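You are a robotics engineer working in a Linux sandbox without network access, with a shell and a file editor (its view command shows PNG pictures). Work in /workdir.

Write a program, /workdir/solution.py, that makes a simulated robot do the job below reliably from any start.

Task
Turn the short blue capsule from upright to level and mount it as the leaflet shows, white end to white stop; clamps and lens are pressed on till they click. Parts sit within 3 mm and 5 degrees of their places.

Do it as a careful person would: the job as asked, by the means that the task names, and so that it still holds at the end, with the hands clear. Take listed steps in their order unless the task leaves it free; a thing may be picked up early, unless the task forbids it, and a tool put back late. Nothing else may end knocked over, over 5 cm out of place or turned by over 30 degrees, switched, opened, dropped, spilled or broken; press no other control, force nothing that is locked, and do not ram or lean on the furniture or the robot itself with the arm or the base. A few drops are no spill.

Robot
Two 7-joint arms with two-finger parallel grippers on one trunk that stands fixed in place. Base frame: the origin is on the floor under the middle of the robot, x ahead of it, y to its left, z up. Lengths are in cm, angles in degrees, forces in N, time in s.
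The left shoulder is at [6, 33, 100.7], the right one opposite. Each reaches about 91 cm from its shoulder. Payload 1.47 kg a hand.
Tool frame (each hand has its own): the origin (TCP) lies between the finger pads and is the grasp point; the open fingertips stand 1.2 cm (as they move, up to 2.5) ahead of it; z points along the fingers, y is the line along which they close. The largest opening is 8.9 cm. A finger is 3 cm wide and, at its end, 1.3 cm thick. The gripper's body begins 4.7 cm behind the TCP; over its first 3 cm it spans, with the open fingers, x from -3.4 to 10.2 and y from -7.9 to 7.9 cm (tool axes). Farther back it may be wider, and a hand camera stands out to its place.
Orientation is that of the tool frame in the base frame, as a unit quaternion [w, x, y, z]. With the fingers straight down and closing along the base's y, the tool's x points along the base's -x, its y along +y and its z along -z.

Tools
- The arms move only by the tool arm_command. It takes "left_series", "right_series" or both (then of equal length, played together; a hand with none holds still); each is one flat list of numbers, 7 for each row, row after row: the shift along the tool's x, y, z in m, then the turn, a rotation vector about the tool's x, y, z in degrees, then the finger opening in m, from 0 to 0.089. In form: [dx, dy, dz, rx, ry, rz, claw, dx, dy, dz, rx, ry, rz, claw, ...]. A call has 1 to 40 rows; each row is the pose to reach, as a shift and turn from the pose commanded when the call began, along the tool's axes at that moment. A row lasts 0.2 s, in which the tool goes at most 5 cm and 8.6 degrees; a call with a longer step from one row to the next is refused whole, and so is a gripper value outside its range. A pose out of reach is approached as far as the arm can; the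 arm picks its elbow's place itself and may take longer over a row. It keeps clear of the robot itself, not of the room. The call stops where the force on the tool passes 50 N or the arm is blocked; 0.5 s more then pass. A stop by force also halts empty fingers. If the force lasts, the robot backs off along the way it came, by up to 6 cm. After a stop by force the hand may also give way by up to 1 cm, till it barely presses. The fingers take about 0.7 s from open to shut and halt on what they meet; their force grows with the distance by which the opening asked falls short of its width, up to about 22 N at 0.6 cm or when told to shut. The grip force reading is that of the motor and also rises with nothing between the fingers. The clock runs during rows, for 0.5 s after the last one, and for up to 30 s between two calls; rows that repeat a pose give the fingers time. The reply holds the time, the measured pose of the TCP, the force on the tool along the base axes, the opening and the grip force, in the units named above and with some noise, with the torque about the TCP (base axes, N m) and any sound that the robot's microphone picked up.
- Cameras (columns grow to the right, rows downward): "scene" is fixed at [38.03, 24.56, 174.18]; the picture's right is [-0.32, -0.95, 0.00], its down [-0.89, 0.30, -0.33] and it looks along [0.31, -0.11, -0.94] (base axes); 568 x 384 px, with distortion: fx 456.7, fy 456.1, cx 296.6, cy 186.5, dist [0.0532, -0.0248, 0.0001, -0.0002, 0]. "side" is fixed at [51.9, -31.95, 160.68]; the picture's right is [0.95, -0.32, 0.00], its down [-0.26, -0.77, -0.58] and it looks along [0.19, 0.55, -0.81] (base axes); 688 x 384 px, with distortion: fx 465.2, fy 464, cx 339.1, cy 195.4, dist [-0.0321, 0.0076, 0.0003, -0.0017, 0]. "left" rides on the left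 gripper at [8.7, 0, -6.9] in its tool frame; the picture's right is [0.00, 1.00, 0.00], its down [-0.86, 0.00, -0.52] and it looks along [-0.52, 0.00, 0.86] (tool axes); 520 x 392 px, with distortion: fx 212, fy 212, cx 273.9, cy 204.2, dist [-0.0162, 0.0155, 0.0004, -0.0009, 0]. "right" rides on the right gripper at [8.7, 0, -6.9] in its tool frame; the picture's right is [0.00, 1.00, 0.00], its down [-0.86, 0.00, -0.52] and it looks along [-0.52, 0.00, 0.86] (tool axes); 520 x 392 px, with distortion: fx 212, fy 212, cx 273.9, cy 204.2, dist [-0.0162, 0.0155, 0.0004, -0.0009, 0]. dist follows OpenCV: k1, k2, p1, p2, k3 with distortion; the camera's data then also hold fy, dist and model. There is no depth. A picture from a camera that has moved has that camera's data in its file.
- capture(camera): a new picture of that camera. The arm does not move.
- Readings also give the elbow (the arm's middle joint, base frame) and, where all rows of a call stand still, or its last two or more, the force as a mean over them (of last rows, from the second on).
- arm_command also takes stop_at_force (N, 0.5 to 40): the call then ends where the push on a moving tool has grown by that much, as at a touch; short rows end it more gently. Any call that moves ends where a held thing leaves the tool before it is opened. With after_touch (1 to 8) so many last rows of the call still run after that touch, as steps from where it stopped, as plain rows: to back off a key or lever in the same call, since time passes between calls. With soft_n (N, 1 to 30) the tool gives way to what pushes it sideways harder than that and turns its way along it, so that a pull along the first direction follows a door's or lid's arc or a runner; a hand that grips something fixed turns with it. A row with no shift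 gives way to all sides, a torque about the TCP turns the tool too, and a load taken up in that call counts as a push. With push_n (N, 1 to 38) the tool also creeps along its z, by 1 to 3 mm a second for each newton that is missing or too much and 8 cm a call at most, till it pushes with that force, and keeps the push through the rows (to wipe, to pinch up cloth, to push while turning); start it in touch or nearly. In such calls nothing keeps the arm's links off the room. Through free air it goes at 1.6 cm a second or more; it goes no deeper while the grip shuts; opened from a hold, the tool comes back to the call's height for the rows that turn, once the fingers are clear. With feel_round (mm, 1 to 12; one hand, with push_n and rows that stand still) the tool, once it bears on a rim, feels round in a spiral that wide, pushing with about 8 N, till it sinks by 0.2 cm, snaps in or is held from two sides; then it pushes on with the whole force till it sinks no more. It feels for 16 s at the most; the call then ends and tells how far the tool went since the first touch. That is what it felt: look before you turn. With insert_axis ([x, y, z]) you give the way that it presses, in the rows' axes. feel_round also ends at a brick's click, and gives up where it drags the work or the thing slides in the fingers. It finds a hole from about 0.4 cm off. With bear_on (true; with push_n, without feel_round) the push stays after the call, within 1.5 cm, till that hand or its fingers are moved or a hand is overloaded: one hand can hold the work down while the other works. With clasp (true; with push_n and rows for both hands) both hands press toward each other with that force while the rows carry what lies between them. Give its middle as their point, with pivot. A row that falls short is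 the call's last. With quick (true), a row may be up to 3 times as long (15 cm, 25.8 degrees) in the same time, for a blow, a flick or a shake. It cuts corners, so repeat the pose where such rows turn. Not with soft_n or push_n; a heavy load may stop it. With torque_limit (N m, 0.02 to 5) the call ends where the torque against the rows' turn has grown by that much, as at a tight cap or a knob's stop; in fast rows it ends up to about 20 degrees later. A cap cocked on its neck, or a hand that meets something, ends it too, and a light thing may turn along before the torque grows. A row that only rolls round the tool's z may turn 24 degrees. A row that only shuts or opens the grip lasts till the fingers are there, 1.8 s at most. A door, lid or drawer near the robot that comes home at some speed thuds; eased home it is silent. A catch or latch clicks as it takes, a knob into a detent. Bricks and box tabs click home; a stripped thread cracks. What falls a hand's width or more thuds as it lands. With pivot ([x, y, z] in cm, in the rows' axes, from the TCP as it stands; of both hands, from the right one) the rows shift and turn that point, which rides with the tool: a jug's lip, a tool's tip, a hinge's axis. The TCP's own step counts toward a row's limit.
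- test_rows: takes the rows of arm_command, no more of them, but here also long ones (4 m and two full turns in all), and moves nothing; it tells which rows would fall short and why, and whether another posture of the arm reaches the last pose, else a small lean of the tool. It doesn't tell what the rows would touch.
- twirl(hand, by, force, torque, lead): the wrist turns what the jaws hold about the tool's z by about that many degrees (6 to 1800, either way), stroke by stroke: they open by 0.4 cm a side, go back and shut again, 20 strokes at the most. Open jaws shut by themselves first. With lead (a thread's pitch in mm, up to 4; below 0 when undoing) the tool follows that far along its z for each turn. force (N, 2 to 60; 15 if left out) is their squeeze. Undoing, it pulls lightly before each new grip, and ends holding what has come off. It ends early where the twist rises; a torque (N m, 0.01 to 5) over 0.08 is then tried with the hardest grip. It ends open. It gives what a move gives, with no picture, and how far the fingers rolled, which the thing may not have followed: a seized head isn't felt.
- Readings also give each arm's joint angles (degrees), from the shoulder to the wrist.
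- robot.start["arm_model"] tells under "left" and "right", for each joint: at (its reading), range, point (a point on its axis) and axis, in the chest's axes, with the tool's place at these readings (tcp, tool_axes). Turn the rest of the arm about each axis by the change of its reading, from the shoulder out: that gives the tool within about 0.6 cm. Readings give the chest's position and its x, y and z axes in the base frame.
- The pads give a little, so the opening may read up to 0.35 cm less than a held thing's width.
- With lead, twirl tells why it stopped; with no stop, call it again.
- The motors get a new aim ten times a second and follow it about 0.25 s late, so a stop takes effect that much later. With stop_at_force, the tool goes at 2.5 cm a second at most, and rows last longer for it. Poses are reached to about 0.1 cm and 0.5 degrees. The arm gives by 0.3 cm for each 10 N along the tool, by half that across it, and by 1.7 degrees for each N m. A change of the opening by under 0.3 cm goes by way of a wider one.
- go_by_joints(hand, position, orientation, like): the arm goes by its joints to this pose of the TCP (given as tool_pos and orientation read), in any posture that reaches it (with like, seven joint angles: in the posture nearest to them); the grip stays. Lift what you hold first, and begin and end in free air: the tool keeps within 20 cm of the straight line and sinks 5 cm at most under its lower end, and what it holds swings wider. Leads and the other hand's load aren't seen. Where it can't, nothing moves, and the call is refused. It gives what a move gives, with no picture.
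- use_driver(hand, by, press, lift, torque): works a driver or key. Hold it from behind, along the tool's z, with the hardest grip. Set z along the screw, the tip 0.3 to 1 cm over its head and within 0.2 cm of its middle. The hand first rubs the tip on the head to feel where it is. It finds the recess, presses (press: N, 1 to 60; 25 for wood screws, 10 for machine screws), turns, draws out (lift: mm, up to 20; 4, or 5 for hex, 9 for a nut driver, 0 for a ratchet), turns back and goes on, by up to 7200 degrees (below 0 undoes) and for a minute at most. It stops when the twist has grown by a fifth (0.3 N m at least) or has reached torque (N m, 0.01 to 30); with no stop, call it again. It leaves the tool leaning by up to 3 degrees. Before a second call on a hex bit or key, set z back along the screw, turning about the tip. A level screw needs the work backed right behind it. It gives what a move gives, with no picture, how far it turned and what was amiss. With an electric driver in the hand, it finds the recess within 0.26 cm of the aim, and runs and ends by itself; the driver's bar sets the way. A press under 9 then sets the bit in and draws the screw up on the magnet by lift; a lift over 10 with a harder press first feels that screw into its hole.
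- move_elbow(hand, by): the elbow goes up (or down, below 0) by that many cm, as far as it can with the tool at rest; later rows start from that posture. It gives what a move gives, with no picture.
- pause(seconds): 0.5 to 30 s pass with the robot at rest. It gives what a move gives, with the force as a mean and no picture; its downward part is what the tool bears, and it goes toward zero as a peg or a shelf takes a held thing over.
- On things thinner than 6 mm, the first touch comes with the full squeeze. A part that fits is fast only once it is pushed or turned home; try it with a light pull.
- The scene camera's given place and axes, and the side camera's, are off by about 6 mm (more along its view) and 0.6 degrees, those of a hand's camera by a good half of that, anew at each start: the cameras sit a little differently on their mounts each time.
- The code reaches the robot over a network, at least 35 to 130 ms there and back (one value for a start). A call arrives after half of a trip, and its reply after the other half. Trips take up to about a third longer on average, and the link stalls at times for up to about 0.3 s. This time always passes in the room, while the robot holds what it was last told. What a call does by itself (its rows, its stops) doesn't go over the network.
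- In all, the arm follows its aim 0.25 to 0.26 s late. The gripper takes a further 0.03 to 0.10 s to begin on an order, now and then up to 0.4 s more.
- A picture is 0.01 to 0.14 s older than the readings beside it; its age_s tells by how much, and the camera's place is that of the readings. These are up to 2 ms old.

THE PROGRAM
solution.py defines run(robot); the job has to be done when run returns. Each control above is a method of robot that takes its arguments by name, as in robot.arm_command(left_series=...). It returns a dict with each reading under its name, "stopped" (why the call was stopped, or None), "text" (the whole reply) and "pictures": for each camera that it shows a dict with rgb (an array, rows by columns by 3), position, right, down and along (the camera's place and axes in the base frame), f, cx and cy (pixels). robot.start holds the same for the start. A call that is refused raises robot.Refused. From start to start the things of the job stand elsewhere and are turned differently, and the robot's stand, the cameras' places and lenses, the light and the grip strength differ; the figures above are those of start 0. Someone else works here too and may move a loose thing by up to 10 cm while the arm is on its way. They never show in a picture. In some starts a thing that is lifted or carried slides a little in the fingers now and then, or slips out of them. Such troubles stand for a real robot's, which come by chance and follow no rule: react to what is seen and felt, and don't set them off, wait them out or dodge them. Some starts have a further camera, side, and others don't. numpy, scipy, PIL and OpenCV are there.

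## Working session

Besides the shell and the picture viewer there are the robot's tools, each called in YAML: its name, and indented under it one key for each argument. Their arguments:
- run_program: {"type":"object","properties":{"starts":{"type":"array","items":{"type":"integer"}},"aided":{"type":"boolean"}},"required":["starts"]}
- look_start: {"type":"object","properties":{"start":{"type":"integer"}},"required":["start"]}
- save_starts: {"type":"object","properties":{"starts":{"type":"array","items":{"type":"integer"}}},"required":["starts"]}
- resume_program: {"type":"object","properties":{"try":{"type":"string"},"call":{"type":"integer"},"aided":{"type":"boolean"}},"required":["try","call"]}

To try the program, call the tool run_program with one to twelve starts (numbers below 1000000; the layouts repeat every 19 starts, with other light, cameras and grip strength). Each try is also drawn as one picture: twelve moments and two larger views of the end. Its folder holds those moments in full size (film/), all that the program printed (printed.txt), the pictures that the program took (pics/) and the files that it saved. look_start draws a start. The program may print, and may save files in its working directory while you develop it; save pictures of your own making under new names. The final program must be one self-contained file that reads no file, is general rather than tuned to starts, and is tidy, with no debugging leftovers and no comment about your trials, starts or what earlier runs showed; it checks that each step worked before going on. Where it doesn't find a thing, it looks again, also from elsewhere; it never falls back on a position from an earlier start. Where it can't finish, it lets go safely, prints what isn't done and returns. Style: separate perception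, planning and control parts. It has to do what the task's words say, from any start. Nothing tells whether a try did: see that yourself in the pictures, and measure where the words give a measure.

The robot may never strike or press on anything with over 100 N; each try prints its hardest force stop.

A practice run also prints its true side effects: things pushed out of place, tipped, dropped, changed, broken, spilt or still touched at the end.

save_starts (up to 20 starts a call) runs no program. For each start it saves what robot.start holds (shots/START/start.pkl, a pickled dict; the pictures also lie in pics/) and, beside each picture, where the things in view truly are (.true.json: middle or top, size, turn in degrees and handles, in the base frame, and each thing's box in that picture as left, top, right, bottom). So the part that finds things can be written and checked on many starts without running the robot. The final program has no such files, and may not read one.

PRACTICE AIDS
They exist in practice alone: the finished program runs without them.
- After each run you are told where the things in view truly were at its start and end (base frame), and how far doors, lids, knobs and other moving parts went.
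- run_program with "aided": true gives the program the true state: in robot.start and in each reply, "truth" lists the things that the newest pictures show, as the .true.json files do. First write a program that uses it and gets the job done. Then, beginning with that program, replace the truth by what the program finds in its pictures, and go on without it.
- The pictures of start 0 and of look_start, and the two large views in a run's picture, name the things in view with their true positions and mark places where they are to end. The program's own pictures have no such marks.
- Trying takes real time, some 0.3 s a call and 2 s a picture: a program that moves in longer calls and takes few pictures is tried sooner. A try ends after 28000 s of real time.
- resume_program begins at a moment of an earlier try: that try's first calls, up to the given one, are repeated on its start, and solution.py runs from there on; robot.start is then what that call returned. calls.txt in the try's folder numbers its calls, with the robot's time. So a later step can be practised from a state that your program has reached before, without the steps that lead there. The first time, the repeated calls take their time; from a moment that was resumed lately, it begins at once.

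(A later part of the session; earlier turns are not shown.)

```bash
cd /workdir/dev; wc -l p*.py; cat build.sh mk.sh; cat p00_head.py p10_solid.py p15_parts.py
```

```text
   127 p00_head.py
   136 p10_solid.py
   294 p15_parts.py
   356 p20_view.py
   250 p30_scene.py
    99 p40_arm.py
   244 p45_plan.py
   102 p47_route.py
   101 p50_rig.py
   404 p55_skills.py
   108 p60_job.py
  2221 total
#!/bin/bash
cd /workdir/dev
python - "$1" <<'P'
import glob,sys
s="\n\n\n".join(open(f).read().strip("\n") for f in sorted(glob.glob('p[0-9][0-9]_*.py')))+"\n"
if sys.argv[1]!='final': s+=open('appendix.py').read()
open('../solution.py','w').write(s); compile(s,'s','exec'); print(len(s.split('\n')),'lines')
P
#!/bin/bash
# build with a test tail
cd /workdir/dev; ./build.sh >/dev/null; cat $1 >> ../solution.py
"""Lay the capsule in its bracket, press both clamps on, then the lens.

Lengths are in cm, angles in degrees, forces in N. A pose is a 4 x 4 matrix.
The parts of this file: geometry, models, perception, planning, control, the job.
"""
import collections
import functools
import itertools
from dataclasses import dataclass, field, replace

import cv2
import numpy as np
from scipy import ndimage
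from scipy.spatial import ConvexHull
from scipy.spatial.transform import Rotation

HANDS = ("right", "left")
BENCH = 74.0                                # height of the bench top
WORK_AREA = ((49.0, 94.0), (-52.0, 52.0))   # where loose parts are looked for
WIDE_OPEN = 8.9


def other_hand(hand):
    return HANDS[1 - HANDS.index(hand)]


class Trouble(Exception):
    """A step did not work out; the job may try it again."""


class Lost(Trouble):
    """A thing does not show from anywhere."""


class Moved(Trouble):
    """A thing stands elsewhere than a step was planned for."""


# ======================================================================
# Geometry
# ======================================================================

def pose(position=(0, 0, 0), axes=None):
    """One pose, or rows of them for rows of positions."""
    result = np.tile(np.eye(4), np.shape(position)[:-1] + (1, 1))
    result[..., :3, 3] = position
    if axes is not None:
        result[..., :3, :3] = axes
    return result


def shift(x=0.0, y=0.0, z=0.0):
    return pose((x, y, z))


def rotations(axis, radians):
    """Rotation matrices about the named axis, for an array of angles."""
    k = "xyz".index(axis)
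    i, j = (k + 1) % 3, (k + 2) % 3
    result = np.zeros(np.shape(radians) + (3, 3))
    result[..., k, k] = 1
    result[..., i, i] = result[..., j, j] = np.cos(radians)
    result[..., j, i] = np.sin(radians)
    result[..., i, j] = -result[..., j, i]
    return result


def turn(axis, degrees):
    return pose(axes=rotations(axis, np.radians(degrees)))


def inverse(p):
    return pose(-p[:3, :3].T @ p[:3, 3], p[:3, :3].T)


def apply(p, points):
    return np.asarray(points) @ p[:3, :3].T + p[:3, 3]


def from_twist(twist):
    """The pose of six numbers: a shift, then a rotation vector in degrees. Also for rows."""
    twist = np.asarray(twist, float)
    return pose(twist[..., :3], Rotation.from_rotvec(twist[..., 3:], degrees=True).as_matrix())


def to_twist(p):
    return np.r_[p[:3, 3], Rotation.from_matrix(p[:3, :3]).as_rotvec(degrees=True)]


def about(point, motion):
    """A motion that turns round the origin, made to turn round a point instead."""
    return pose(point) @ motion @ pose(-point)


def gap(a, b):
    """Distance and angle between two poses."""
    twist = to_twist(inverse(a) @ b)
    return np.linalg.norm(twist[:3]), np.linalg.norm(twist[3:])


def near(a, b, distance, angle):
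    return all(np.less(gap(a, b), (distance, angle)))


def unit(vectors):
    return vectors / np.maximum(np.linalg.norm(vectors, axis=-1, keepdims=True), 1e-9)


def ramp(values, low, high):
    return np.clip((values - low) / (high - low), 0, 1)


def grid(*axes):
    return np.array(list(itertools.product(*axes)), float)


def prism(axis, span, profile):
    """The corners of a profile drawn out over span along the axis with that index."""
    return np.array([np.insert(np.array(p, float), axis, end) for end in span for p in profile])


def lathe(profile, sides=24):
    """The corners of a body turned about z; the profile lists (radius, z)."""
    angles = np.arange(sides) * 2 * np.pi / sides
    return np.array([(r * np.cos(a), r * np.sin(a), z) for r, z in profile for a in angles])


# ======================================================================
# Models: solids and shapes
# ======================================================================

PLAIN, DARK, BLUE, ORANGE = LOOKS = range(4)


class Solid:
    """A convex body of one colour."""

    def __init__(self, corners, look=PLAIN, smooth=False):
        self.corners, self.look, self.smooth = np.asarray(corners, float), look, smooth
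        self.hull = ConvexHull(self.corners)
        planes = np.unique(self.hull.equations.round(4), axis=0)
        self.normals, self.offsets = planes[:, :3], -planes[:, 3]
        self.centre = (self.corners.min(0) + self.corners.max(0)) / 2
        self.half_size = self.corners.max(0) - self.centre
        self.radius = np.linalg.norm(self.corners - self.centre, axis=1).max()

    def moved(self, p):
        return Solid(apply(p, self.corners), self.look, self.smooth)

    def edges(self):
        """For each edge: its ends, the normals of its faces, whether it is sharp, the look."""
        normals = self.hull.equations[:, :3]
        for face, others in enumerate(self.hull.neighbors):
            for k, other in enumerate(others):
                bend = normals[face] @ normals[other]
                if other > face and bend < 0.99995:
                    a, b = self.corners[np.delete(self.hull.simplices[face], k)]
                    sharp = bend < 0.8 and not self.smooth
                    yield a, b, normals[face], normals[other], sharp, self.look

    def surface(self, spacing):
        """Points spread evenly over the surface, with their normals."""
        faces = self.corners[self.hull.simplices]
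        areas = np.linalg.norm(np.cross(*(faces[:, 1:] - faces[:, :1]).swapaxes(0, 1)), axis=1) / 2
        count = max(40, int(areas.sum() / spacing ** 2))
        picks = np.searchsorted(np.cumsum(areas), (np.arange(count) + 0.5) / count * areas.sum())
        mix = np.random.default_rng(0).dirichlet((1, 1, 1), count)
        return np.einsum("nk,nkj->nj", mix, faces[picks]), self.hull.equations[picks, :3]

    def entries(self, eye, rays):
        """How far along each of these rays from eye the solid begins, for rays that meet it."""
        gaps = self.normals @ eye - self.offsets
        rates = np.maximum(-rays @ self.normals[gaps > 0].T, 1e-3)
        return (gaps[gaps > 0] / rates).max(1, initial=0.0)

    def hides(self, points, eye, margin):
        """Which points lie behind this solid, grown by margin, as seen from eye."""
        rays = eye - points
        along = np.clip(((self.centre - points) * rays).sum(1) / (rays ** 2).sum(1), 0, 1)
        miss = np.linalg.norm(points + along[:, None] * rays - self.centre, axis=1)
        close = np.flatnonzero(miss < self.radius + margin)
        rate = rays[close] @ self.normals.T
        rate[np.abs(rate) < 1e-9] = 1e-9
        reach = (self.offsets + margin - points[close] @ self.normals.T) / rate
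        enter = np.where(rate < 0, reach, 0.0).max(1, initial=0.0)
        leave = np.where(rate > 0, reach, 1.0).min(1, initial=1.0)
        hidden = np.zeros(len(points), bool)
        hidden[close] = leave > enter
        return hidden


class Shape:
    """A thing made of solids, with points sampled along its edges and over its faces.

    The anchor is a point well inside its main colour; grain is the size of its details.
    """

    def __init__(self, solids, look=DARK, anchor=(0, 0, 0), grain=0.6):
        self.solids, self.look, self.anchor, self.grain = solids, look, np.array(anchor), grain
        self.corners = np.concatenate([solid.corners for solid in solids])
        self.centre = (self.corners.min(0) + self.corners.max(0)) / 2
        edges = [edge for solid in solids for edge in solid.edges()]
        counts = [max(1, int(np.linalg.norm(b - a) / grain * 3)) for a, b, *_ in edges]
        part = np.concatenate([(np.arange(n) + 0.5) / n for n in counts])[:, None]
        a, b, self.n1, self.n2, self.sharp, self.edge_looks = (
            np.repeat(np.array(column), counts, axis=0) for column in zip(*edges))
        self.points, self.tangents = a + part * (b - a), unit(b - a)
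        faces = [solid.surface(grain) for solid in solids]
        self.skin, self.skin_normals = (np.concatenate(column) for column in zip(*faces))
        self.skin_looks = np.repeat([s.look for s in solids], [len(f[0]) for f in faces])
        self.probes = functools.lru_cache(maxsize=None)(self.probes_from)

    def hides(self, points, eye, margin):
        return np.any([solid.hides(points, eye, margin) for solid in self.solids], axis=0)

    def contains(self, points):
        inside = np.zeros(points.shape[:-1], bool)
        for solid in self.solids:
            close = (np.abs(points - solid.centre) < solid.half_size).all(-1)
            inside[close] |= (points[close] @ solid.normals.T < solid.offsets).all(1)
        return inside

    def behind(self, points, eye, margin=0.0):
        """Which lines of sight through these points meet the shape, before or after them."""
        return self.hides(eye + (points - eye) * 4, eye, margin)

    def edges_from(self, eye):
        """Indices of the edge points that show from eye, and which of them are outline."""
        rays = unit(eye - self.points)
        facing1, facing2 = (self.n1 * rays).sum(1), (self.n2 * rays).sum(1)
        outline = facing1 * facing2 < 0
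        shown = np.flatnonzero(outline | self.sharp & (np.minimum(facing1, facing2) > 0.15))
        shown = shown[~self.hides(self.points[shown], eye, -0.02)]
        return shown, outline[shown]

    def outward(self, indices, eye):
        """Directions across both these edges and the line of sight, away from their solids."""
        across = unit(np.cross(self.tangents[indices], eye - self.points[indices]))
        side = (across * (self.n1[indices] + self.n2[indices])).sum(1, keepdims=True)
        return np.where(side < 0, -across, across)

    def resting(self, turned):
        """The pose of the shape, turned so, on the plane z = 0 and centred over its origin."""
        x, y, _ = apply(turned, self.centre)
        return shift(-x, -y, -apply(turned, self.corners)[:, 2].min()) @ turned

    def probes_from(self, azimuth, elevation, distance):
        """Groups of (look, points) to test a picture at; look None is the surroundings."""
        eye = self.centre + rotations("z", azimuth) @ rotations("y", -elevation)[:, 0] * distance
        shown = (self.skin_normals * unit(eye - self.skin)).sum(1) > 0.25
        shown[shown] = ~self.hides(self.skin[shown], eye, -0.02)
        groups = [(look, self.skin[shown & (self.skin_looks == look)]) for look in LOOKS]
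        edges, outline = self.edges_from(eye)
        around = self.points[edges[outline]] + self.outward(edges[outline], eye) * self.grain
        groups.append((None, around[~self.behind(around, eye, self.grain * 0.6)]))
        return [(look, points[::len(points) // 100 + 1].astype(np.float32))
                for look, points in groups if len(points) > 3]


def mirrored(corners, look, xs=(1,), ys=(1,)):
    return [Solid(corners * (x, y, 1), look) for x in xs for y in ys]


# ======================================================================
# Models: the things of the job and the hand
# ======================================================================

BOTH = (1, -1)
DOWN = turn("y", 180)       # fingers straight down, closing along y
PLATE = (10.44, 5.45, 0.8)  # of the bracket: half its length, half its width, its thickness
CAMERA = pose((8.72, 0, -6.88)) @ turn("y", -31.16) @ turn("z", 90)     # in the tool frame


def bracket_solids():
    """Origin under the middle of the plate; x points to the white stop."""
    length, width, top = PLATE
    stop = prism(1, (-1.6, 1.6), [(8.6, top), (9.4, top), (9.4, 5.2), (8.88, 5.2), (8.6, 4.77)])
    cheek = prism(0, (3.8, 5.4), [(2.84, top), (3.44, top), (3.44, 4.08), (3.22, 4.4),
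                                  (3.06, 4.4), (2.84, 4.08)])
    lug = prism(1, (3.0, 4.2), [(0.85, top), (1.23, top), (1.23, 2.45), (1.1, 2.45), (0.85, 2.15)])
    solids = [Solid(stop), Solid(stop * (-1, 1, 1), DARK),
              Solid(grid((-length, length), (-width, width), (top - 0.03, top)))]
    solids += mirrored(grid((3.8, 5.4), (-2.84, 2.84), (top, 1.85)), DARK, BOTH)
    solids += mirrored(cheek, DARK, BOTH, BOTH)
    for side in BOTH:
        solids += mirrored(lug * (side, 1, 1) + (4.6, 0, 0), DARK, BOTH, BOTH)
    return solids


def capsule_solids():
    """Origin in the middle of the body; x points to the white end, z along the stud."""
    angles = np.arange(32) * np.pi / 16
    circle = np.c_[np.cos(angles), np.sin(angles)]
    section = np.sign(circle) * np.abs(circle) ** 0.75 * (2.77, 2.22)
    rings = [(5.9, 1, 1), (6.9, 0.98, 0.97), (7.3, 0.955, 0.915), (7.9, 0.86, 0.81),
             (8.3, 0.73, 0.7), (8.48, 0.48, 0.36)]     # x, and how much y and z shrink there

    def piece(rings, look):
        return Solid([(x, *(p * scale)) for x, *scale in rings for p in section], look, True)

    return [piece(rings[:2], PLAIN), piece(rings[1:], BLUE),
            piece([(-x, *scale) for x, *scale in rings] + rings[:1], BLUE),
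            Solid(lathe([(1.18, 2.1), (1.18, 2.34)]), DARK),
            Solid(lathe([(0.53, 2.34), (0.53, 2.89), (0.35, 3.02)], 16), ORANGE, smooth=True)]


def clamp_solids():
    """Origin between the feet; y runs from leg to leg, z up to the grip block."""
    thick = (-0.8, 0.8)
    shoulder = prism(0, thick, [(3.52, 3.7), (3.92, 3.7), (3.92, 4.87), (3.43, 5.7),
                                (2.62, 5.98), (2.1, 5.98), (2.1, 5.46)])
    return (mirrored(grid((-0.78, 0.78), (-1.39, 1.39), (5.98, 7.08)), DARK)
            + mirrored(grid(thick, (-2.1, 2.1), (5.46, 5.98)), DARK)
            + mirrored(grid(thick, (3.52, 3.92), (0, 3.7)), DARK, ys=BOTH)
            + mirrored(shoulder, DARK, ys=BOTH))


def lens_solids():
    """Origin in the middle of the open end; z points to the dome."""
    profile = [(1.1, 0), (1.1, 1.42), (1.0, 1.8), (0.7, 2.08), (0.35, 2.2)]
    return [Solid(lathe(profile, 32), ORANGE, smooth=True)]


def leaflet_solids():
    """Origin in the middle of the lower edge; z runs up the sheet, y through it to the back."""
    return [Solid(grid((-21, 21), (0, 0.3), (0, 30.5)))]


def fingertip(opening):
    """How far the fingertips stand ahead of the TCP; they swing on links 5.5 cm long."""
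    return np.sqrt(5.5 ** 2 - (opening / 2 - 0.9) ** 2) - 3.0


@functools.lru_cache(maxsize=None)
def finger_shape(opening):
    """The two fingers in the tool frame, as the hand's camera sees them."""
    y, z = opening / 2, fingertip(opening) + 0.07
    pad = prism(1, (y, y + 0.2), [(side * x, z - back) for side in BOTH
                                  for x, back in ((1.46, 3.9), (1.46, 0.25), (1.3, 0.09))])
    plate = grid((-1.42, 1.42), (y + 0.2, y + 0.84), (z - 3.9, z))
    rib = grid((-0.77, 0.77), (y + 0.84, y + 1.42), (z - 4.6, z - 1.08))
    return Shape([s for corners in (pad, plate, rib) for s in mirrored(corners, DARK, ys=BOTH)])


@functools.lru_cache(maxsize=None)
def palm_shape(opening):
    """The links and the body behind the fingers, as far as they hide things from the camera."""
    y, z = opening / 2, fingertip(opening)
    links = prism(0, (-1.7, 1.7), [(y, z - 3.4), (y + 1.5, z - 3.1), (y + 3.8, z - 6.4),
                                   (y + 3.8, -8), (max(y - 1.2, 0.1), -8)])
    body = Solid(grid((-3.6, 3.6), (-6, 6), (-9, -4.7)), DARK)
    return Shape(mirrored(links, DARK, ys=BOTH) + [body], grain=5)


@functools.lru_cache(maxsize=None)
def hand_balls(opening):
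    """The hand as balls (x, y, z, radius) in the tool frame: the fingers, and all the rest."""
    y, z = opening / 2, fingertip(opening)
    fingers = grid((-1.2, -0.4, 0.4, 1.2), (y + 0.3, y + 0.6), z - 0.3 - 0.8 * np.arange(5), [0.4])
    ribs = grid((-0.4, 0.4), [y + 1.0], z - 1.5 - 0.9 * np.arange(3), [0.55])
    links = [(0, y + 1.3, z - 5.2, 1.9), (0, y + 2.0, z - 7.2, 2.1), (0, 2.6, -8.7, 4.1),
             (0, 2.6, -12, 4.3), (-4, 1, -10, 2.8)]
    camera = [(9.2, 0, -7.8, 2.8), (6, 0, -10, 2)]
    wrist = [(0, 0, -z, 5.3) for z in (16, 20, 24, 27)]
    fingers = np.r_[fingers, ribs]
    return (np.r_[fingers, fingers * (1, -1, 1, 1)],
            np.r_[links, np.multiply(links, (1, -1, 1, 1)), camera, wrist])


@dataclass(eq=False)
class Grasp:
    tool: np.ndarray    # the tool's pose in the frame of the part
    width: float        # of the part between the pads
    opening: float      # on the way in and out
    cost: float


@dataclass(eq=False)
class Kind:
    """What is known about one kind of thing."""
    name: str
    shape: Shape
    stand: np.ndarray                               # how it rests on the bench as laid out
    yaws: range                                     # the turns of that to look for
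    rests: list = field(default_factory=list)       # how it is set down for a new grasp
    falls: list = field(default_factory=list)       # how else it can come to lie
    symmetries: list = field(default_factory=lambda: [np.eye(4)])
    grasps: list = field(default_factory=list)      # to mount it with
    rescues: list = field(default_factory=list)     # to pick it up with after a fall
    pinches: list = field(default_factory=list)     # (point, direction, width) of opposite faces
    seats: list = field(default_factory=list)       # in the frame of the bracket
    hover: float = 0.0                              # it is free of its seat from this height on
    entry: float = 0.0                              # and in its guides below this one
    touch: float = 4.0                              # the force to feel for the seat with
    clicks: bool = False
    white_end: bool = False                         # its first solid marks one end

    def turns(self, rest, step):
        """A rest, turned about the vertical in steps till it looks the same again."""
        period = 360 // len(self.symmetries) if abs(rest[2, 2]) > 0.9 else 360
        return [turn("z", yaw) @ rest for yaw in range(0, period, step)]

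    def attitudes(self, step):
        """All the ways that it can lie on the bench, turned in steps."""
        return [turned for rest in self.rests + self.falls for turned in self.turns(rest, step)]


def capsule_grasps():
    for lean, x, flip in itertools.product(range(-40, 61, 10), (0, 0.8, -0.8), (180, 0)):
        camera_low = lean if flip else -lean
        if camera_low <= 10:
            depth = 0.5 + min(abs(lean), 30) / 55
            tool = shift(x) @ turn("y", lean) @ DOWN @ turn("z", flip) @ shift(z=-depth)
            cost = (lean / 40) ** 2 + abs(x) / 2 + max(camera_low, 0) / 20
            yield Grasp(tool, 5.6, WIDE_OPEN, cost)


def clamp_grasps():
    """Deep across both legs, where it can slide a little and stay held; or by the block."""
    for lean in (0, 10, -10, 20, -20, 30, -30, 45):
        depth = (1.3 - 1.5 * np.sin(np.radians(abs(lean)))) / np.cos(np.radians(lean))
        tool = shift(z=3.6) @ turn("y", lean) @ DOWN @ shift(z=depth - fingertip(7.8))
        yield Grasp(tool, 7.8, WIDE_OPEN, (lean / 25) ** 2 + (lean < -10))
    for lean in (0, 10, -10, 20, -20):
        height = 6.1 + 0.8 * np.tan(np.radians(abs(lean)))
        tool = shift(z=height) @ turn("y", lean) @ DOWN @ shift(z=-fingertip(2.8))
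        yield Grasp(tool, 2.8, 5.2, 8 + (lean / 20) ** 2)


def lens_grasps():
    for lean in (0, 10, -10, 20, -20, 30, 40):
        aside = lean / 45
        height = 0.35 + (1.5 - abs(aside)) * np.sin(np.radians(abs(lean)))
        tool = shift(z=height) @ turn("y", lean) @ DOWN @ shift(aside, 0, -fingertip(2.2))
        yield Grasp(tool, 2.2, 4.6, (lean / 25) ** 2 + (lean < -10))


def capsule_rescues():
    """Across the body however it is rolled, and beside the stud where that is in the way."""
    body = capsule_solids()[0].corners
    for roll, lean, flip in itertools.product(range(0, 360, 20), (-25, 0, 20, 35, 50), (0, 180)):
        width = np.ptp(apply(turn("x", -roll), body)[:, 1])
        x = 3.0 if abs(np.sin(np.radians(roll))) > 0.75 else 0.0
        tool = shift(x) @ turn("x", roll) @ turn("y", lean) @ DOWN @ turn("z", flip)
        yield Grasp(tool @ shift(z=1.1 - fingertip(width)), width, WIDE_OPEN, 1 + (lean / 50) ** 2)


def lying_grasps(width, opening, floor, middle, leans):
    """Across y, for a part that lies on the plane x = -floor; middle is the z to hold it at."""
    for lean, margin, flip in itertools.product(leans, (0.25, 0.6), (0, 180)):
        along = np.cos(np.radians(lean))
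        tips = shift(margin - floor + 1.45 * abs(along), 0, middle - 0.6 * max(along, 0))
        tool = tips @ turn("y", lean) @ DOWN @ turn("z", flip) @ shift(z=-fingertip(width))
        yield Grasp(tool, width, opening, 4 * margin)


def clamp_rescues():
    """Across both legs or the block; or across the strap, at the block, a shoulder or a foot."""
    yield from lying_grasps(7.8, WIDE_OPEN, 0.8, 2.7, (35, 45, 55, 90, 125, 135, 150))
    yield from lying_grasps(2.8, 5.2, 0.8, 7.6, (90,))
    for y, z, leans in ((0, 6.3, (0, 45)), (3.2, 5.1, (0, 30, 55, 90)), (3.7, 1.2, (90, 135, 180))):
        for lean, flip in itertools.product(leans, (90, -90)):
            tool = shift(0, y, z) @ turn("x", -lean) @ DOWN @ turn("z", flip)
            yield Grasp(tool @ shift(z=1.0 - fingertip(1.6)), 1.6, 4.0, 1.5)


@functools.lru_cache(maxsize=None)
def plucks(kind, down):
    """Narrow grasps from above for tight spots, the surest first; down is in the part's frame."""
    grasps = []
    for point, across, width in kind.pinches:
        slope, opening = np.dot(across, down), min(width + 1.2, WIDE_OPEN)
        ahead = unit(down - slope * np.array(across))
        frame = pose(point, np.c_[np.cross(across, ahead), across, ahead])
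        fingers = np.r_[hand_balls(opening)[0], hand_balls(width)[0]][:, :3]
        for lean, aside, depth in grid(range(-60, 61, 20), (0, 0.9, -0.9), (0.9, 0.55, 0.15)):
            tool = frame @ turn("y", lean) @ shift(aside, 0, depth - fingertip(width))
            cost = (lean / 40) ** 2 + abs(aside) + 3 * abs(slope) + 0.5 / depth + 1 / width
            if abs(slope) < 0.6 and not kind.shape.contains(apply(tool, fingers)).any():
                grasps += [Grasp(tool @ flip, width, opening, cost) for flip in spins(180)]
    return sorted(grasps, key=lambda grasp: grasp.cost)


def spins(step):
    return [turn("z", angle) for angle in range(0, 360, step)]


def capsule_kind():
    shape = Shape(capsule_solids(), BLUE, (-4, 0, 0))
    upright, level = shape.resting(turn("y", -90)), shape.resting(np.eye(4))
    pinches = [((x, 0, 0), across, np.ptp(shape.solids[0].corners @ across)) for x in (0, 3, -3)
               for across in rotations("x", np.radians(range(0, 180, 20)))[:, 1]]
    return Kind("capsule", shape, upright, range(0, 360, 12), rests=[level, upright],
                falls=[shape.resting(turn("x", roll)) for roll in (141, -141, 90, -90)],
                grasps=list(capsule_grasps()), rescues=list(capsule_rescues()), pinches=pinches,
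                seats=[shift(z=4.08)], hover=4.0, entry=0.6, white_end=True)


def clamp_kind():
    shape = Shape(clamp_solids(), DARK, (0, 0, 6.4), 0.5)
    x, y, z = np.eye(3)
    pinches = [((0, 0, 0.7), y, 7.8), ((0, 0, 2.5), y, 7.8), ((0, 0, 4.2), y, 7.8),
               ((0, 0, 6.6), y, 2.8), ((0, 0, 6.27), z, 1.6), ((0, 0, 6.3), x, 1.6)]
    for side, height in grid(BOTH, (0.6, 2.2)):
        pinches += [((0, 3.72 * side, height), y, 0.4), ((0, 3.72 * side, 2 * height), x, 1.6)]
    return Kind("clamp", shape, np.eye(4), range(0, 180, 9), rests=[np.eye(4)],
                falls=[shape.resting(t) for t in (turn("y", -90), turn("x", 90), turn("x", 180))],
                symmetries=spins(180), grasps=list(clamp_grasps()), rescues=list(clamp_rescues()),
                pinches=pinches, seats=[shift(4.6 * end, 0, 0.85) for end in BOTH],
                hover=4.3, entry=0.8, clicks=True)


def lens_kind():
    shape = Shape(lens_solids(), ORANGE, (0, 0, 1.1), 0.5)
    rescues = lying_grasps(2.2, 4.2, 1.1, 0.9, (40, 50, 60, 90, 135))
    pinches = [((0, 0, 1), across, 2.2) for across in [(0, 0, 1)] + [s[1, :3] for s in spins(30)[:6]]]
    return Kind("lens", shape, np.eye(4), range(1), rests=[np.eye(4)],
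                falls=[shape.resting(turn("y", angle)) for angle in (-90, 180)],
                symmetries=spins(20), grasps=list(lens_grasps()), rescues=list(rescues),
                pinches=pinches, seats=[shift(z=6.42)], hover=1.4, entry=0.3, touch=2.0, clicks=True)


LEAFLET = Kind("leaflet", Shape(leaflet_solids(), None, grain=3), turn("x", -30),
               range(-132, -46, 3))
BRACKET = Kind("bracket", Shape(bracket_solids(), DARK, (4.6, 0, 1.8)), np.eye(4),
               range(0, 360, 8), white_end=True)
CAPSULE, CLAMP, LENS = capsule_kind(), clamp_kind(), lens_kind()


@dataclass(eq=False)
class Thing:
    kind: Kind
    pose: np.ndarray = None     # in the base frame; None while it is held or its place unknown
    seen_close: bool = False    # whether a hand's camera gave that pose
    seat: np.ndarray = None     # where it sits on the bracket, once it does

    def forget(self):
        self.pose, self.seen_close = None, False

    @property
    def middle(self):
        return apply(self.pose, self.kind.shape.centre)

    @property
    def fallen(self):
        """Whether it lies otherwise than it is laid out or set down."""
        return not any(np.allclose(self.pose[2], (shift(z=BENCH) @ rest)[2], atol=0.05)
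                       for rest in self.kind.rests)

    def nearest(self, p):
        """Of the poses in which the thing looks the same, the one that is turned most like p."""
        if self.kind is LENS:
            x, y = self.pose[:3, :2].T @ p[:3, 0]
            return self.pose @ turn("z", np.degrees(np.arctan2(y, x)))
        return min((self.pose @ s for s in self.kind.symmetries), key=lambda q: gap(q, p)[1])
```

```bash
cd /workdir/dev; cat p20_view.py
```

```text
# ======================================================================
# Perception: one picture
# ======================================================================

class View:
    """One picture with its camera model; pose is that of the camera in the base frame."""

    def __init__(self, picture):
        axes = np.array([picture["right"], picture["down"], picture["along"]], float).T
        self.pose = pose(picture["position"], Rotation.from_matrix(axes).as_matrix())
        self.focal = np.array([picture["f"], picture.get("fy", picture["f"])], np.float32)
        self.centre = np.array([picture["cx"], picture["cy"]], np.float32)
        self.lens = [float(k) for k in picture.get("dist", [0] * 5)]
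        self.rgb = np.asarray(picture["rgb"])[..., :3].astype(np.float32)
        self.size = np.array(self.rgb.shape[1::-1])
        self.arms = np.zeros((0, 4))    # balls that cover the robot
        self.tool = None                # the pose of the tool that the camera rides on
        self.own = []                   # (shape, pose) of that hand's fingers, palm and load

    @property
    def eye(self):
        return self.pose[:3, 3]

    def project(self, points):
        """Pixels of points given in the camera's frame."""
        x, y = (points[..., k] / np.maximum(points[..., 2], 0.01) for k in (0, 1))
        k1, k2, p1, p2, k3 = self.lens
        r2 = np.minimum(x * x + y * y, 3.0)
        radial = 1 + r2 * (k1 + r2 * (k2 + r2 * k3))
        u = x * radial + 2 * p1 * x * y + p2 * (r2 + 2 * x * x)
        v = y * radial + 2 * p2 * x * y + p1 * (r2 + 2 * y * y)
        return np.stack([u, v], -1) * self.focal + self.centre

    def pixels(self, points):
        return self.project(apply(inverse(self.pose), points))

    def inside(self, pixels, border=3):
        return ((pixels > border) & (pixels < self.size - 1 - border)).all(-1)

    def at(self, image, pixels):
        """The image's values at these pixels; its border stands for all beyond it."""
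        columns, rows = (np.clip(pixels[..., k] + 0.5, 0, int(self.size[k]) - 1).astype(np.int32)
                         for k in (0, 1))
        return image[rows, columns]

    def covered_by(self, solid, p):
        """The (rows, columns) of the pixels that show a solid or border on it, and its depths."""
        mask, p = np.zeros(self.rgb.shape[:2], np.uint8), inverse(self.pose) @ p
        corners = apply(p, solid.corners)
        ahead = corners[corners[:, 2] > 0.5]
        if len(ahead) > 2:
            outline = cv2.convexHull(self.project(ahead).astype(np.int32))
            cv2.fillConvexPoly(mask, outline, 1)
            cv2.polylines(mask, [outline], True, 1, 5)
        rays = np.c_[(np.c_[columns, rows] - self.centre) / self.focal, np.ones(len(rows))]
        depths = solid.entries(inverse(p)[:3, 3], rays @ p[:3, :3])
        return (rows, columns), np.minimum(depths, corners[:, 2].max())

    def uncovered(self, things=(), look=None):
        """A mask: for each pixel, the depth out to which it tells of a thing that is sought.

        That is 0 where the robot shows, or one of the given (shape, pose) pairs. But with the
        look of what is sought, their pieces of other colours only hide what lies behind them.
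        """
        mask = np.zeros(self.rgb.shape[:2], np.float32)
        mask[1:-1, 1:-1] = 1e3
        centres = apply(inverse(self.pose), self.arms[:, :3])
        for centre, radius in zip(centres, self.arms[:, 3]):
            if centre[2] > 2 * radius:
                spot = np.clip(self.project(centre), -5e3, 5e3).astype(int).tolist()
                cv2.circle(mask, spot, int(radius * self.focal[0] / centre[2]), 0, -1)
        pieces = [(True, solid, p) for shape, p in self.own for solid in shape.solids]
        pieces += [(look is None or solid.look in (look, PLAIN), solid, p) for shape, p in things
                   for solid in shape.solids if solid.look != PLAIN or shape is LEAFLET.shape]
        for misleads, solid, p in sorted(pieces, key=lambda piece: piece[0]):
            pixels, depths = self.covered_by(solid, p)
            mask[pixels] = np.where(depths < mask[pixels], depths * (not misleads), mask[pixels])
        return mask

    def sees(self, mask, points):
        """The pixels of points in the camera's frame, and whether the mask lets them show."""
        pixels = self.project(points)
        return pixels, self.at(mask, pixels) > np.maximum(points[..., 2] - 0.5, 0)

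    def evidence(self, look):
        """Where a thing of that look may show; a stud, label or clamp may lie over blue."""
        image = cv2.blur(self.colours[look], (3, 3))
        return self.closed(image, 3) if look == BLUE else image

    def closed(self, image, width):
        """The image with its low spots filled, up to about this width on the bench."""
        size = int(width * self.focal[0] / max(self.eye[2] - BENCH, 15)) | 1
        return cv2.morphologyEx(image, cv2.MORPH_CLOSE, np.ones((size, size)))

    def bench_colour(self):
        spots = self.pixels(grid(np.arange(53, 84, 1.5), np.arange(-45, 46, 1.5), [BENCH]))
        spots = spots[self.at(self.uncovered(), spots) > 0]
        samples = self.at(self.rgb, spots) if len(spots) > 20 else self.rgb.reshape(-1, 3)
        return np.median(samples, axis=0) + 1

    def colours(self):
        """For each look, how much each pixel has it, from 0 to 1."""
        red, green, blue = np.moveaxis(self.rgb / self.bench_colour, 2, 0)
        level = (red + green + blue) / 3
        bluish = ramp((blue - np.maximum(red, green)) / (blue + 0.15), 0.12, 0.28)
        orange = ramp((red - blue) / (red + 0.15), 0.33, 0.5)
        orange *= ramp(red / (green + 0.01), 1.1, 1.25)
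        ground = self.closed(cv2.blur(level, (3, 3)), 6)
        dark = ramp(level / (np.clip(ground, 0.55, 1.25)), 0.75, 0.55) * (1 - bluish) * (1 - orange)
        return {PLAIN: 1 - np.maximum.reduce([dark, bluish, orange]), DARK: dark, BLUE: bluish,
                ORANGE: orange}

    def channels(self):
        """For each look, a picture that is low inside things of that look.

        Lenses blur in linear light, so edges are located there.
        """
        red, green, blue = np.moveaxis((self.rgb / self.bench_colour) ** 2.2 * 0.6, 2, 0)
        grey = (red + green + blue) / 3
        return {PLAIN: grey, DARK: grey, BLUE: (red + green - blue) / 2, ORANGE: blue - red / 2}

    def find_edges(self, pixels, normals, looks, reach):
        """Search along each outward normal; gives the offset of the edge and its contrast."""
        steps = np.arange(-reach - 1.5, reach + 1.51, 0.5)
        tangents = normals[:, ::-1] * [1, -1]
        spots = (pixels[:, None, None] + steps[None, :, None, None] * normals[:, None, None]
                 + np.array([-1.0, 0, 1])[None, None, :, None] * tangents[:, None, None])
        spots = np.moveaxis(spots, -1, 0)[::-1]

        def sample(look, rows):
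            image = self.channels[look]
            return ndimage.map_coordinates(image, spots[:, rows], order=1, mode="nearest").mean(2)

        level = sample(PLAIN, slice(None))
        profiles = level.copy()
        for look in (BLUE, ORANGE):
            profiles[looks == look] = sample(look, looks == look)
        slope = ndimage.gaussian_filter1d(profiles, 1.3, axis=1, order=1, mode="nearest") * 2
        slope = np.where((looks == PLAIN)[:, None], np.abs(slope), slope)
        contrast = slope / (ndimage.gaussian_filter1d(level, 2, axis=1, mode="nearest") + 0.04)
        peaks = np.zeros(slope.shape, bool)
        peaks[:, 2:-2] = (slope[:, 2:-2] > slope[:, 1:-3]) & (slope[:, 2:-2] >= slope[:, 3:-1])
        merit = np.sqrt(np.clip(contrast - 0.025, 0, 0.6)) * np.exp(-(steps / reach) ** 2) * peaks
        best = np.clip(merit.argmax(1), 1, len(steps) - 2)
        rows = np.arange(len(pixels))
        before, at, after = (slope[rows, best + k] for k in (-1, 0, 1))
        fine = np.clip((after - before) / np.maximum(2 * (2 * at - before - after), 1e-9), -1, 1)
        return steps[best] + fine * 0.5, np.where(merit.max(1) > 0, contrast[rows, best], 0.0)


def likeness(view, mask, shape, poses):
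    """How well the picture's colours match the shape at each pose: 1 fully, 0 not at all."""
    poses = (inverse(view.pose) @ poses).astype(np.float32)
    axes, origins = poses[:, :3, :3], poses[:, None, :3, 3]
    x, y, z = (-(origins @ axes)[:, 0] - shape.centre).T
    sights = np.round(np.c_[np.arctan2(y, x) * 5, np.arctan2(z, np.hypot(x, y)) * 5,
                            np.log(x * x + y * y + z * z)]).astype(int)
    codes = sights @ (10000, 100, 1)
    total, share = np.zeros(len(poses)), np.zeros(len(poses))
    for code in np.unique(codes):
        rows = np.flatnonzero(codes == code)
        azimuth, elevation, remoteness = sights[rows[0]]
        for look, points in shape.probes(azimuth / 5, elevation / 5, np.exp(remoteness / 2)):
            spots, seen = view.sees(mask, points @ axes[rows].swapaxes(1, 2) + origins[rows])
            values = view.at(view.colours[shape.look if look is None else look], spots)
            part = seen.mean(1)
            mean = (values * seen).mean(1) / np.maximum(part, 1e-6)
            if look == shape.look:
                total[rows] += mean
                share[rows] = part
            elif look is None:
                total[rows] -= np.where(part > 0.2, mean, 0.5)
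            else:
                total[rows] += 0.2 * (mean - (1 if look == PLAIN else 0.3)) * part
    return total * ramp(share, 0.15, 0.6)


def joint_likeness(sights, shape, poses):
    """The mean likeness over (view, mask) pairs."""
    return np.mean([likeness(view, mask, shape, poses) for view, mask in sights], 0)


def polish(rate, shape, poses, spread, keep=6, rounds=4):
    """The (score, pose) that is rated best near the best of these poses of a shape.

    Poses are varied along and about the base axes by the six spreads, less and less.
    """
    if not len(poses):
        return 0.0, None
    chance = np.random.default_rng(0)
    for k in range(rounds + 1):
        scores = rate(poses)
        best = poses[np.argsort(-scores)[:keep]]
        starts = np.repeat(best, 40, axis=0)
        nudges = from_twist(chance.normal(size=(len(starts), 6)) * spread * 0.75 ** k)
        middles = starts[:, :3] @ np.r_[shape.centre, 1]
        poses = np.r_[best, about(middles, nudges) @ starts]
    return scores.max(), best[0]


def search_bench(view, mask, shape, rests, area):
    """The best (likeness, pose) of a shape that rests on the bench with its anchor in the area."""
    step = 0.8 if shape.look == BLUE else 0.6
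    evidence, poses = view.evidence(shape.look) * (mask > 0), []
    plane = np.stack(np.meshgrid(*(np.arange(*span, step) for span in area), BENCH), -1)
    for rest in rests:
        anchor = apply(rest, shape.anchor)
        spots = plane[view.at(evidence, view.pixels(plane + anchor * (0, 0, 1))) > 0.4]
        poses.append(pose(spots - anchor * (1, 1, 0)) @ rest)
    rate = functools.partial(likeness, view, mask, shape)
    return polish(rate, shape, np.concatenate(poses), (0.3, 0.3, 0, 0, 0, 5), keep=12)


def search_space(sights, shape, place, others):
    """The best (likeness, pose) of a shape that may lie anyhow near a place, from several views.

    Poses are drawn at random; those are tried that keep best within the space that shows the
    shape's colour from all sides. It can't reach into the bench or the other (shape, pose) pairs.
    """
    step, size = 0.4, np.array([80, 80, 48])
    corner = np.r_[place[:2] - step * size[:2] / 2, BENCH - step]
    cells = corner + step * (np.moveaxis(np.indices(size), 0, -1) + 0.5)
    taken = np.any([cells[..., 2] < BENCH]
                   + [other.contains(apply(inverse(p), cells)) for other, p in others], 0)
    votes = []
    for view, mask in sights:
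        pixels, seen = view.sees(mask, apply(inverse(view.pose), cells))
        votes.append(np.where(seen, view.at(view.evidence(shape.look), pixels), 0.5))
    filled = np.pad((np.min(votes, 0) * np.max(votes, 0))[1:-1, 1:-1, 1:-1], 1) - 2 * taken
    anchors, chance = cells[filled > 0.4], np.random.default_rng(0)
    core = chance.permutation((shape.skin - 0.2 * shape.skin_normals)[shape.skin_looks == shape.look])

    def share(volume, points, poses):
        spots = points @ poses[:, :3, :3].swapaxes(1, 2) + poses[:, None, :3, 3]
        return volume[tuple(np.clip(((spots - corner) / step).astype(int), 0, size - 1).T)].mean(0)

    def rate(poses):
        return joint_likeness(sights, shape, poses) - 3 * share(taken, core[:150], poses)

    poses = np.zeros((0, 4, 4))
    for _ in range(20 if len(anchors) else 0):
        axes = Rotation.from_quat(chance.normal(size=(30000, 4))).as_matrix()
        drawn = pose(chance.choice(anchors, len(axes)), axes) @ pose(-shape.anchor)
        poses = np.r_[poses, drawn[np.argsort(-share(filled, core[:24], drawn))[:150]]]
    return polish(rate, shape, poses, (0.4, 0.4, 0.4, 7, 7, 7), 50, 7)


def white_contrast(view, mask, shape, p):
    """How much lighter the shape's white mark shows than the same spot at its other end.

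    This is the logarithm of their ratio, and 0 where they don't both show.
    """
    mark, normals = shape.solids[0].surface(0.2)
    levels = []
    for end in (p, p @ turn("z", 180)):
        eye = apply(inverse(end), view.eye)
        facing = (normals * unit(eye - mark)).sum(1) * ~shape.hides(mark, eye, -0.02)
        shown = facing > 0.6 * np.sort(facing)[-30]
        spots = view.pixels(apply(end, mark[shown]))
        spots = spots[view.at(mask, spots) > 0]
        if len(spots) < 10:
            return 0.0
        levels.append(np.percentile(view.at(view.rgb, spots)[:, :2].mean(1), 35) + 1)
    return np.log(levels[0] / levels[1])


def find_leaflet(view):
    """The best (score, pose) of a printed sheet that is lighter than what lies round it."""
    level, mask = cv2.blur(view.rgb.mean(2), (3, 3)) + 1, view.uncovered()
    printed = cv2.dilate(view.colours[BLUE], np.ones((9, 9))) * (mask > 0)
    along, up = np.arange(-19, 20, 1.9), np.arange(3, 29, 3.5)
    inside, outside = (
        np.r_[grid(along, [0], [inset]), grid((inset - 21, 21 - inset), [0], up),
              grid(along[::4], [0], [30.5 - inset])] for inset in (1.1, -1.3))
    face = grid(np.arange(-16, 18, 4), [0], np.arange(4, 27, 4))
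    spots = grid(np.arange(70, 110, 1.0), np.arange(-45, 46, 1.5), [BENCH])

    def pixels(points, yaw):
        return view.pixels(spots[:, None] + apply(turn("z", yaw) @ LEAFLET.stand, points))

    spots = spots[view.at(printed, pixels(face, -90)).mean(1) > 0.05]
    best = (0.0, None)
    for yaw in LEAFLET.yaws if len(spots) else ():
        inner, outer = pixels(inside, yaw), pixels(outside, yaw)
        lighter = ramp(view.at(level, inner) / view.at(level, outer), 1.04, 1.2)
        scores = np.where(view.at(mask, inner) * view.at(mask, outer) > 0, lighter, 0.25).mean(1)
        scores *= ramp(view.at(printed, pixels(face, yaw)).mean(1), 0, 0.12)
        if scores.max() > best[0]:
            best = (scores.max(), pose(spots[scores.argmax()]) @ turn("z", yaw) @ LEAFLET.stand)
    return best


class Tracer:
    """Matches the edges of a shape to those of one picture, but where blockers hide them."""

    def __init__(self, view, shape, blockers=(), outline_only=False):
        self.view, self.shape = view, shape
        self.blockers, self.outline_only = blockers, outline_only
        self.chosen = self.outward = self.looks = self.main = self.borne_out = None

    def choose(self, p):
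        """Pick the edge points that show with the shape at pose p."""
        view, shape, eye = self.view, self.shape, apply(inverse(p), self.view.eye)
        shown, outline = shape.edges_from(eye)
        points, outward = shape.points[shown], shape.outward(shown, eye)
        free = outline & ~shape.behind(points + 0.12 * outward, eye)
        keep = view.inside(view.pixels(apply(p, points))) & (free | (not self.outline_only))
        for other, q in self.blockers:
            keep &= ~other.hides(apply(inverse(q) @ p, points), apply(inverse(q), view.eye), 0.12)
        looks = shape.edge_looks[shown]
        self.chosen, self.outward = shown[keep], outward[keep]
        self.looks = np.where(outline & (free | (looks != DARK)), looks, PLAIN)[keep]
        self.main = (outline & (looks != PLAIN))[keep]

    def match(self, p, nudged, reach):
        """For each point: how each nudged pose shifts it, how far off its edge is, its weight."""
        view, points = self.view, self.shape.points[self.chosen]
        pixels = view.pixels(apply(p, points))
        along = view.pixels(apply(p, points + 0.01 * self.shape.tangents[self.chosen])) - pixels
        away = view.pixels(apply(p, points + 0.01 * self.outward)) - pixels
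        normals = unit(along)[:, ::-1] * [1, -1]
        normals *= np.where((normals * away).sum(1, keepdims=True) < 0, -1, 1)
        offsets, contrast = view.find_edges(pixels, normals, self.looks, reach)
        self.borne_out = ((np.abs(offsets) < 1.0) & (contrast > 0.05))[self.main]
        shifts = [((view.pixels(apply(q, points)) - pixels) * normals).sum(1) for q in nudged]
        weights = ramp(contrast, 0, 0.15) / (1 + (3 * offsets / reach) ** 2) / reach
        return np.transpose(shifts), offsets, weights


def fit_edges(tracers, start, frame, spread, reach):
    """Move a shape from start till its edges lie on those of one picture or several.

    It moves along and about the axes of frame, by about as much as the six spreads allow.
    Reach is how many pixels its edges may be off at first. Gives the pose, and the share
    of its edges that the pictures bear out.
    """
    local, twist, stiffness = inverse(frame) @ start, np.zeros(6), 1 / np.square(spread)
    reaches = [r for r in (12, 10, 8, 7, 6, 5, 4, 3) if r <= reach] + [2.5, 2, 1.5, 1.5]
    for k, reach in enumerate(reaches):
        p, *nudged = frame @ from_twist(twist + np.eye(7, 6, -1) * 1e-3) @ local
        for tracer in tracers if k % 2 == 0 else ():
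            tracer.choose(p)
        tracers = [tracer for tracer in tracers if len(tracer.chosen) >= 12]
        if not tracers:
            return start, 0.0
        matches = [tracer.match(p, nudged, reach) for tracer in tracers]
        shifts, offsets, weights = (np.concatenate(column) for column in zip(*matches))
        slopes = shifts.T * 1e3
        twist += np.linalg.solve((slopes * weights) @ slopes.T + np.diag(stiffness),
                                 slopes @ (weights * offsets) - stiffness * twist)
    borne_out = np.concatenate([tracer.borne_out for tracer in tracers])
    return frame @ from_twist(twist) @ local, borne_out.sum() / max(len(borne_out), 12)
```

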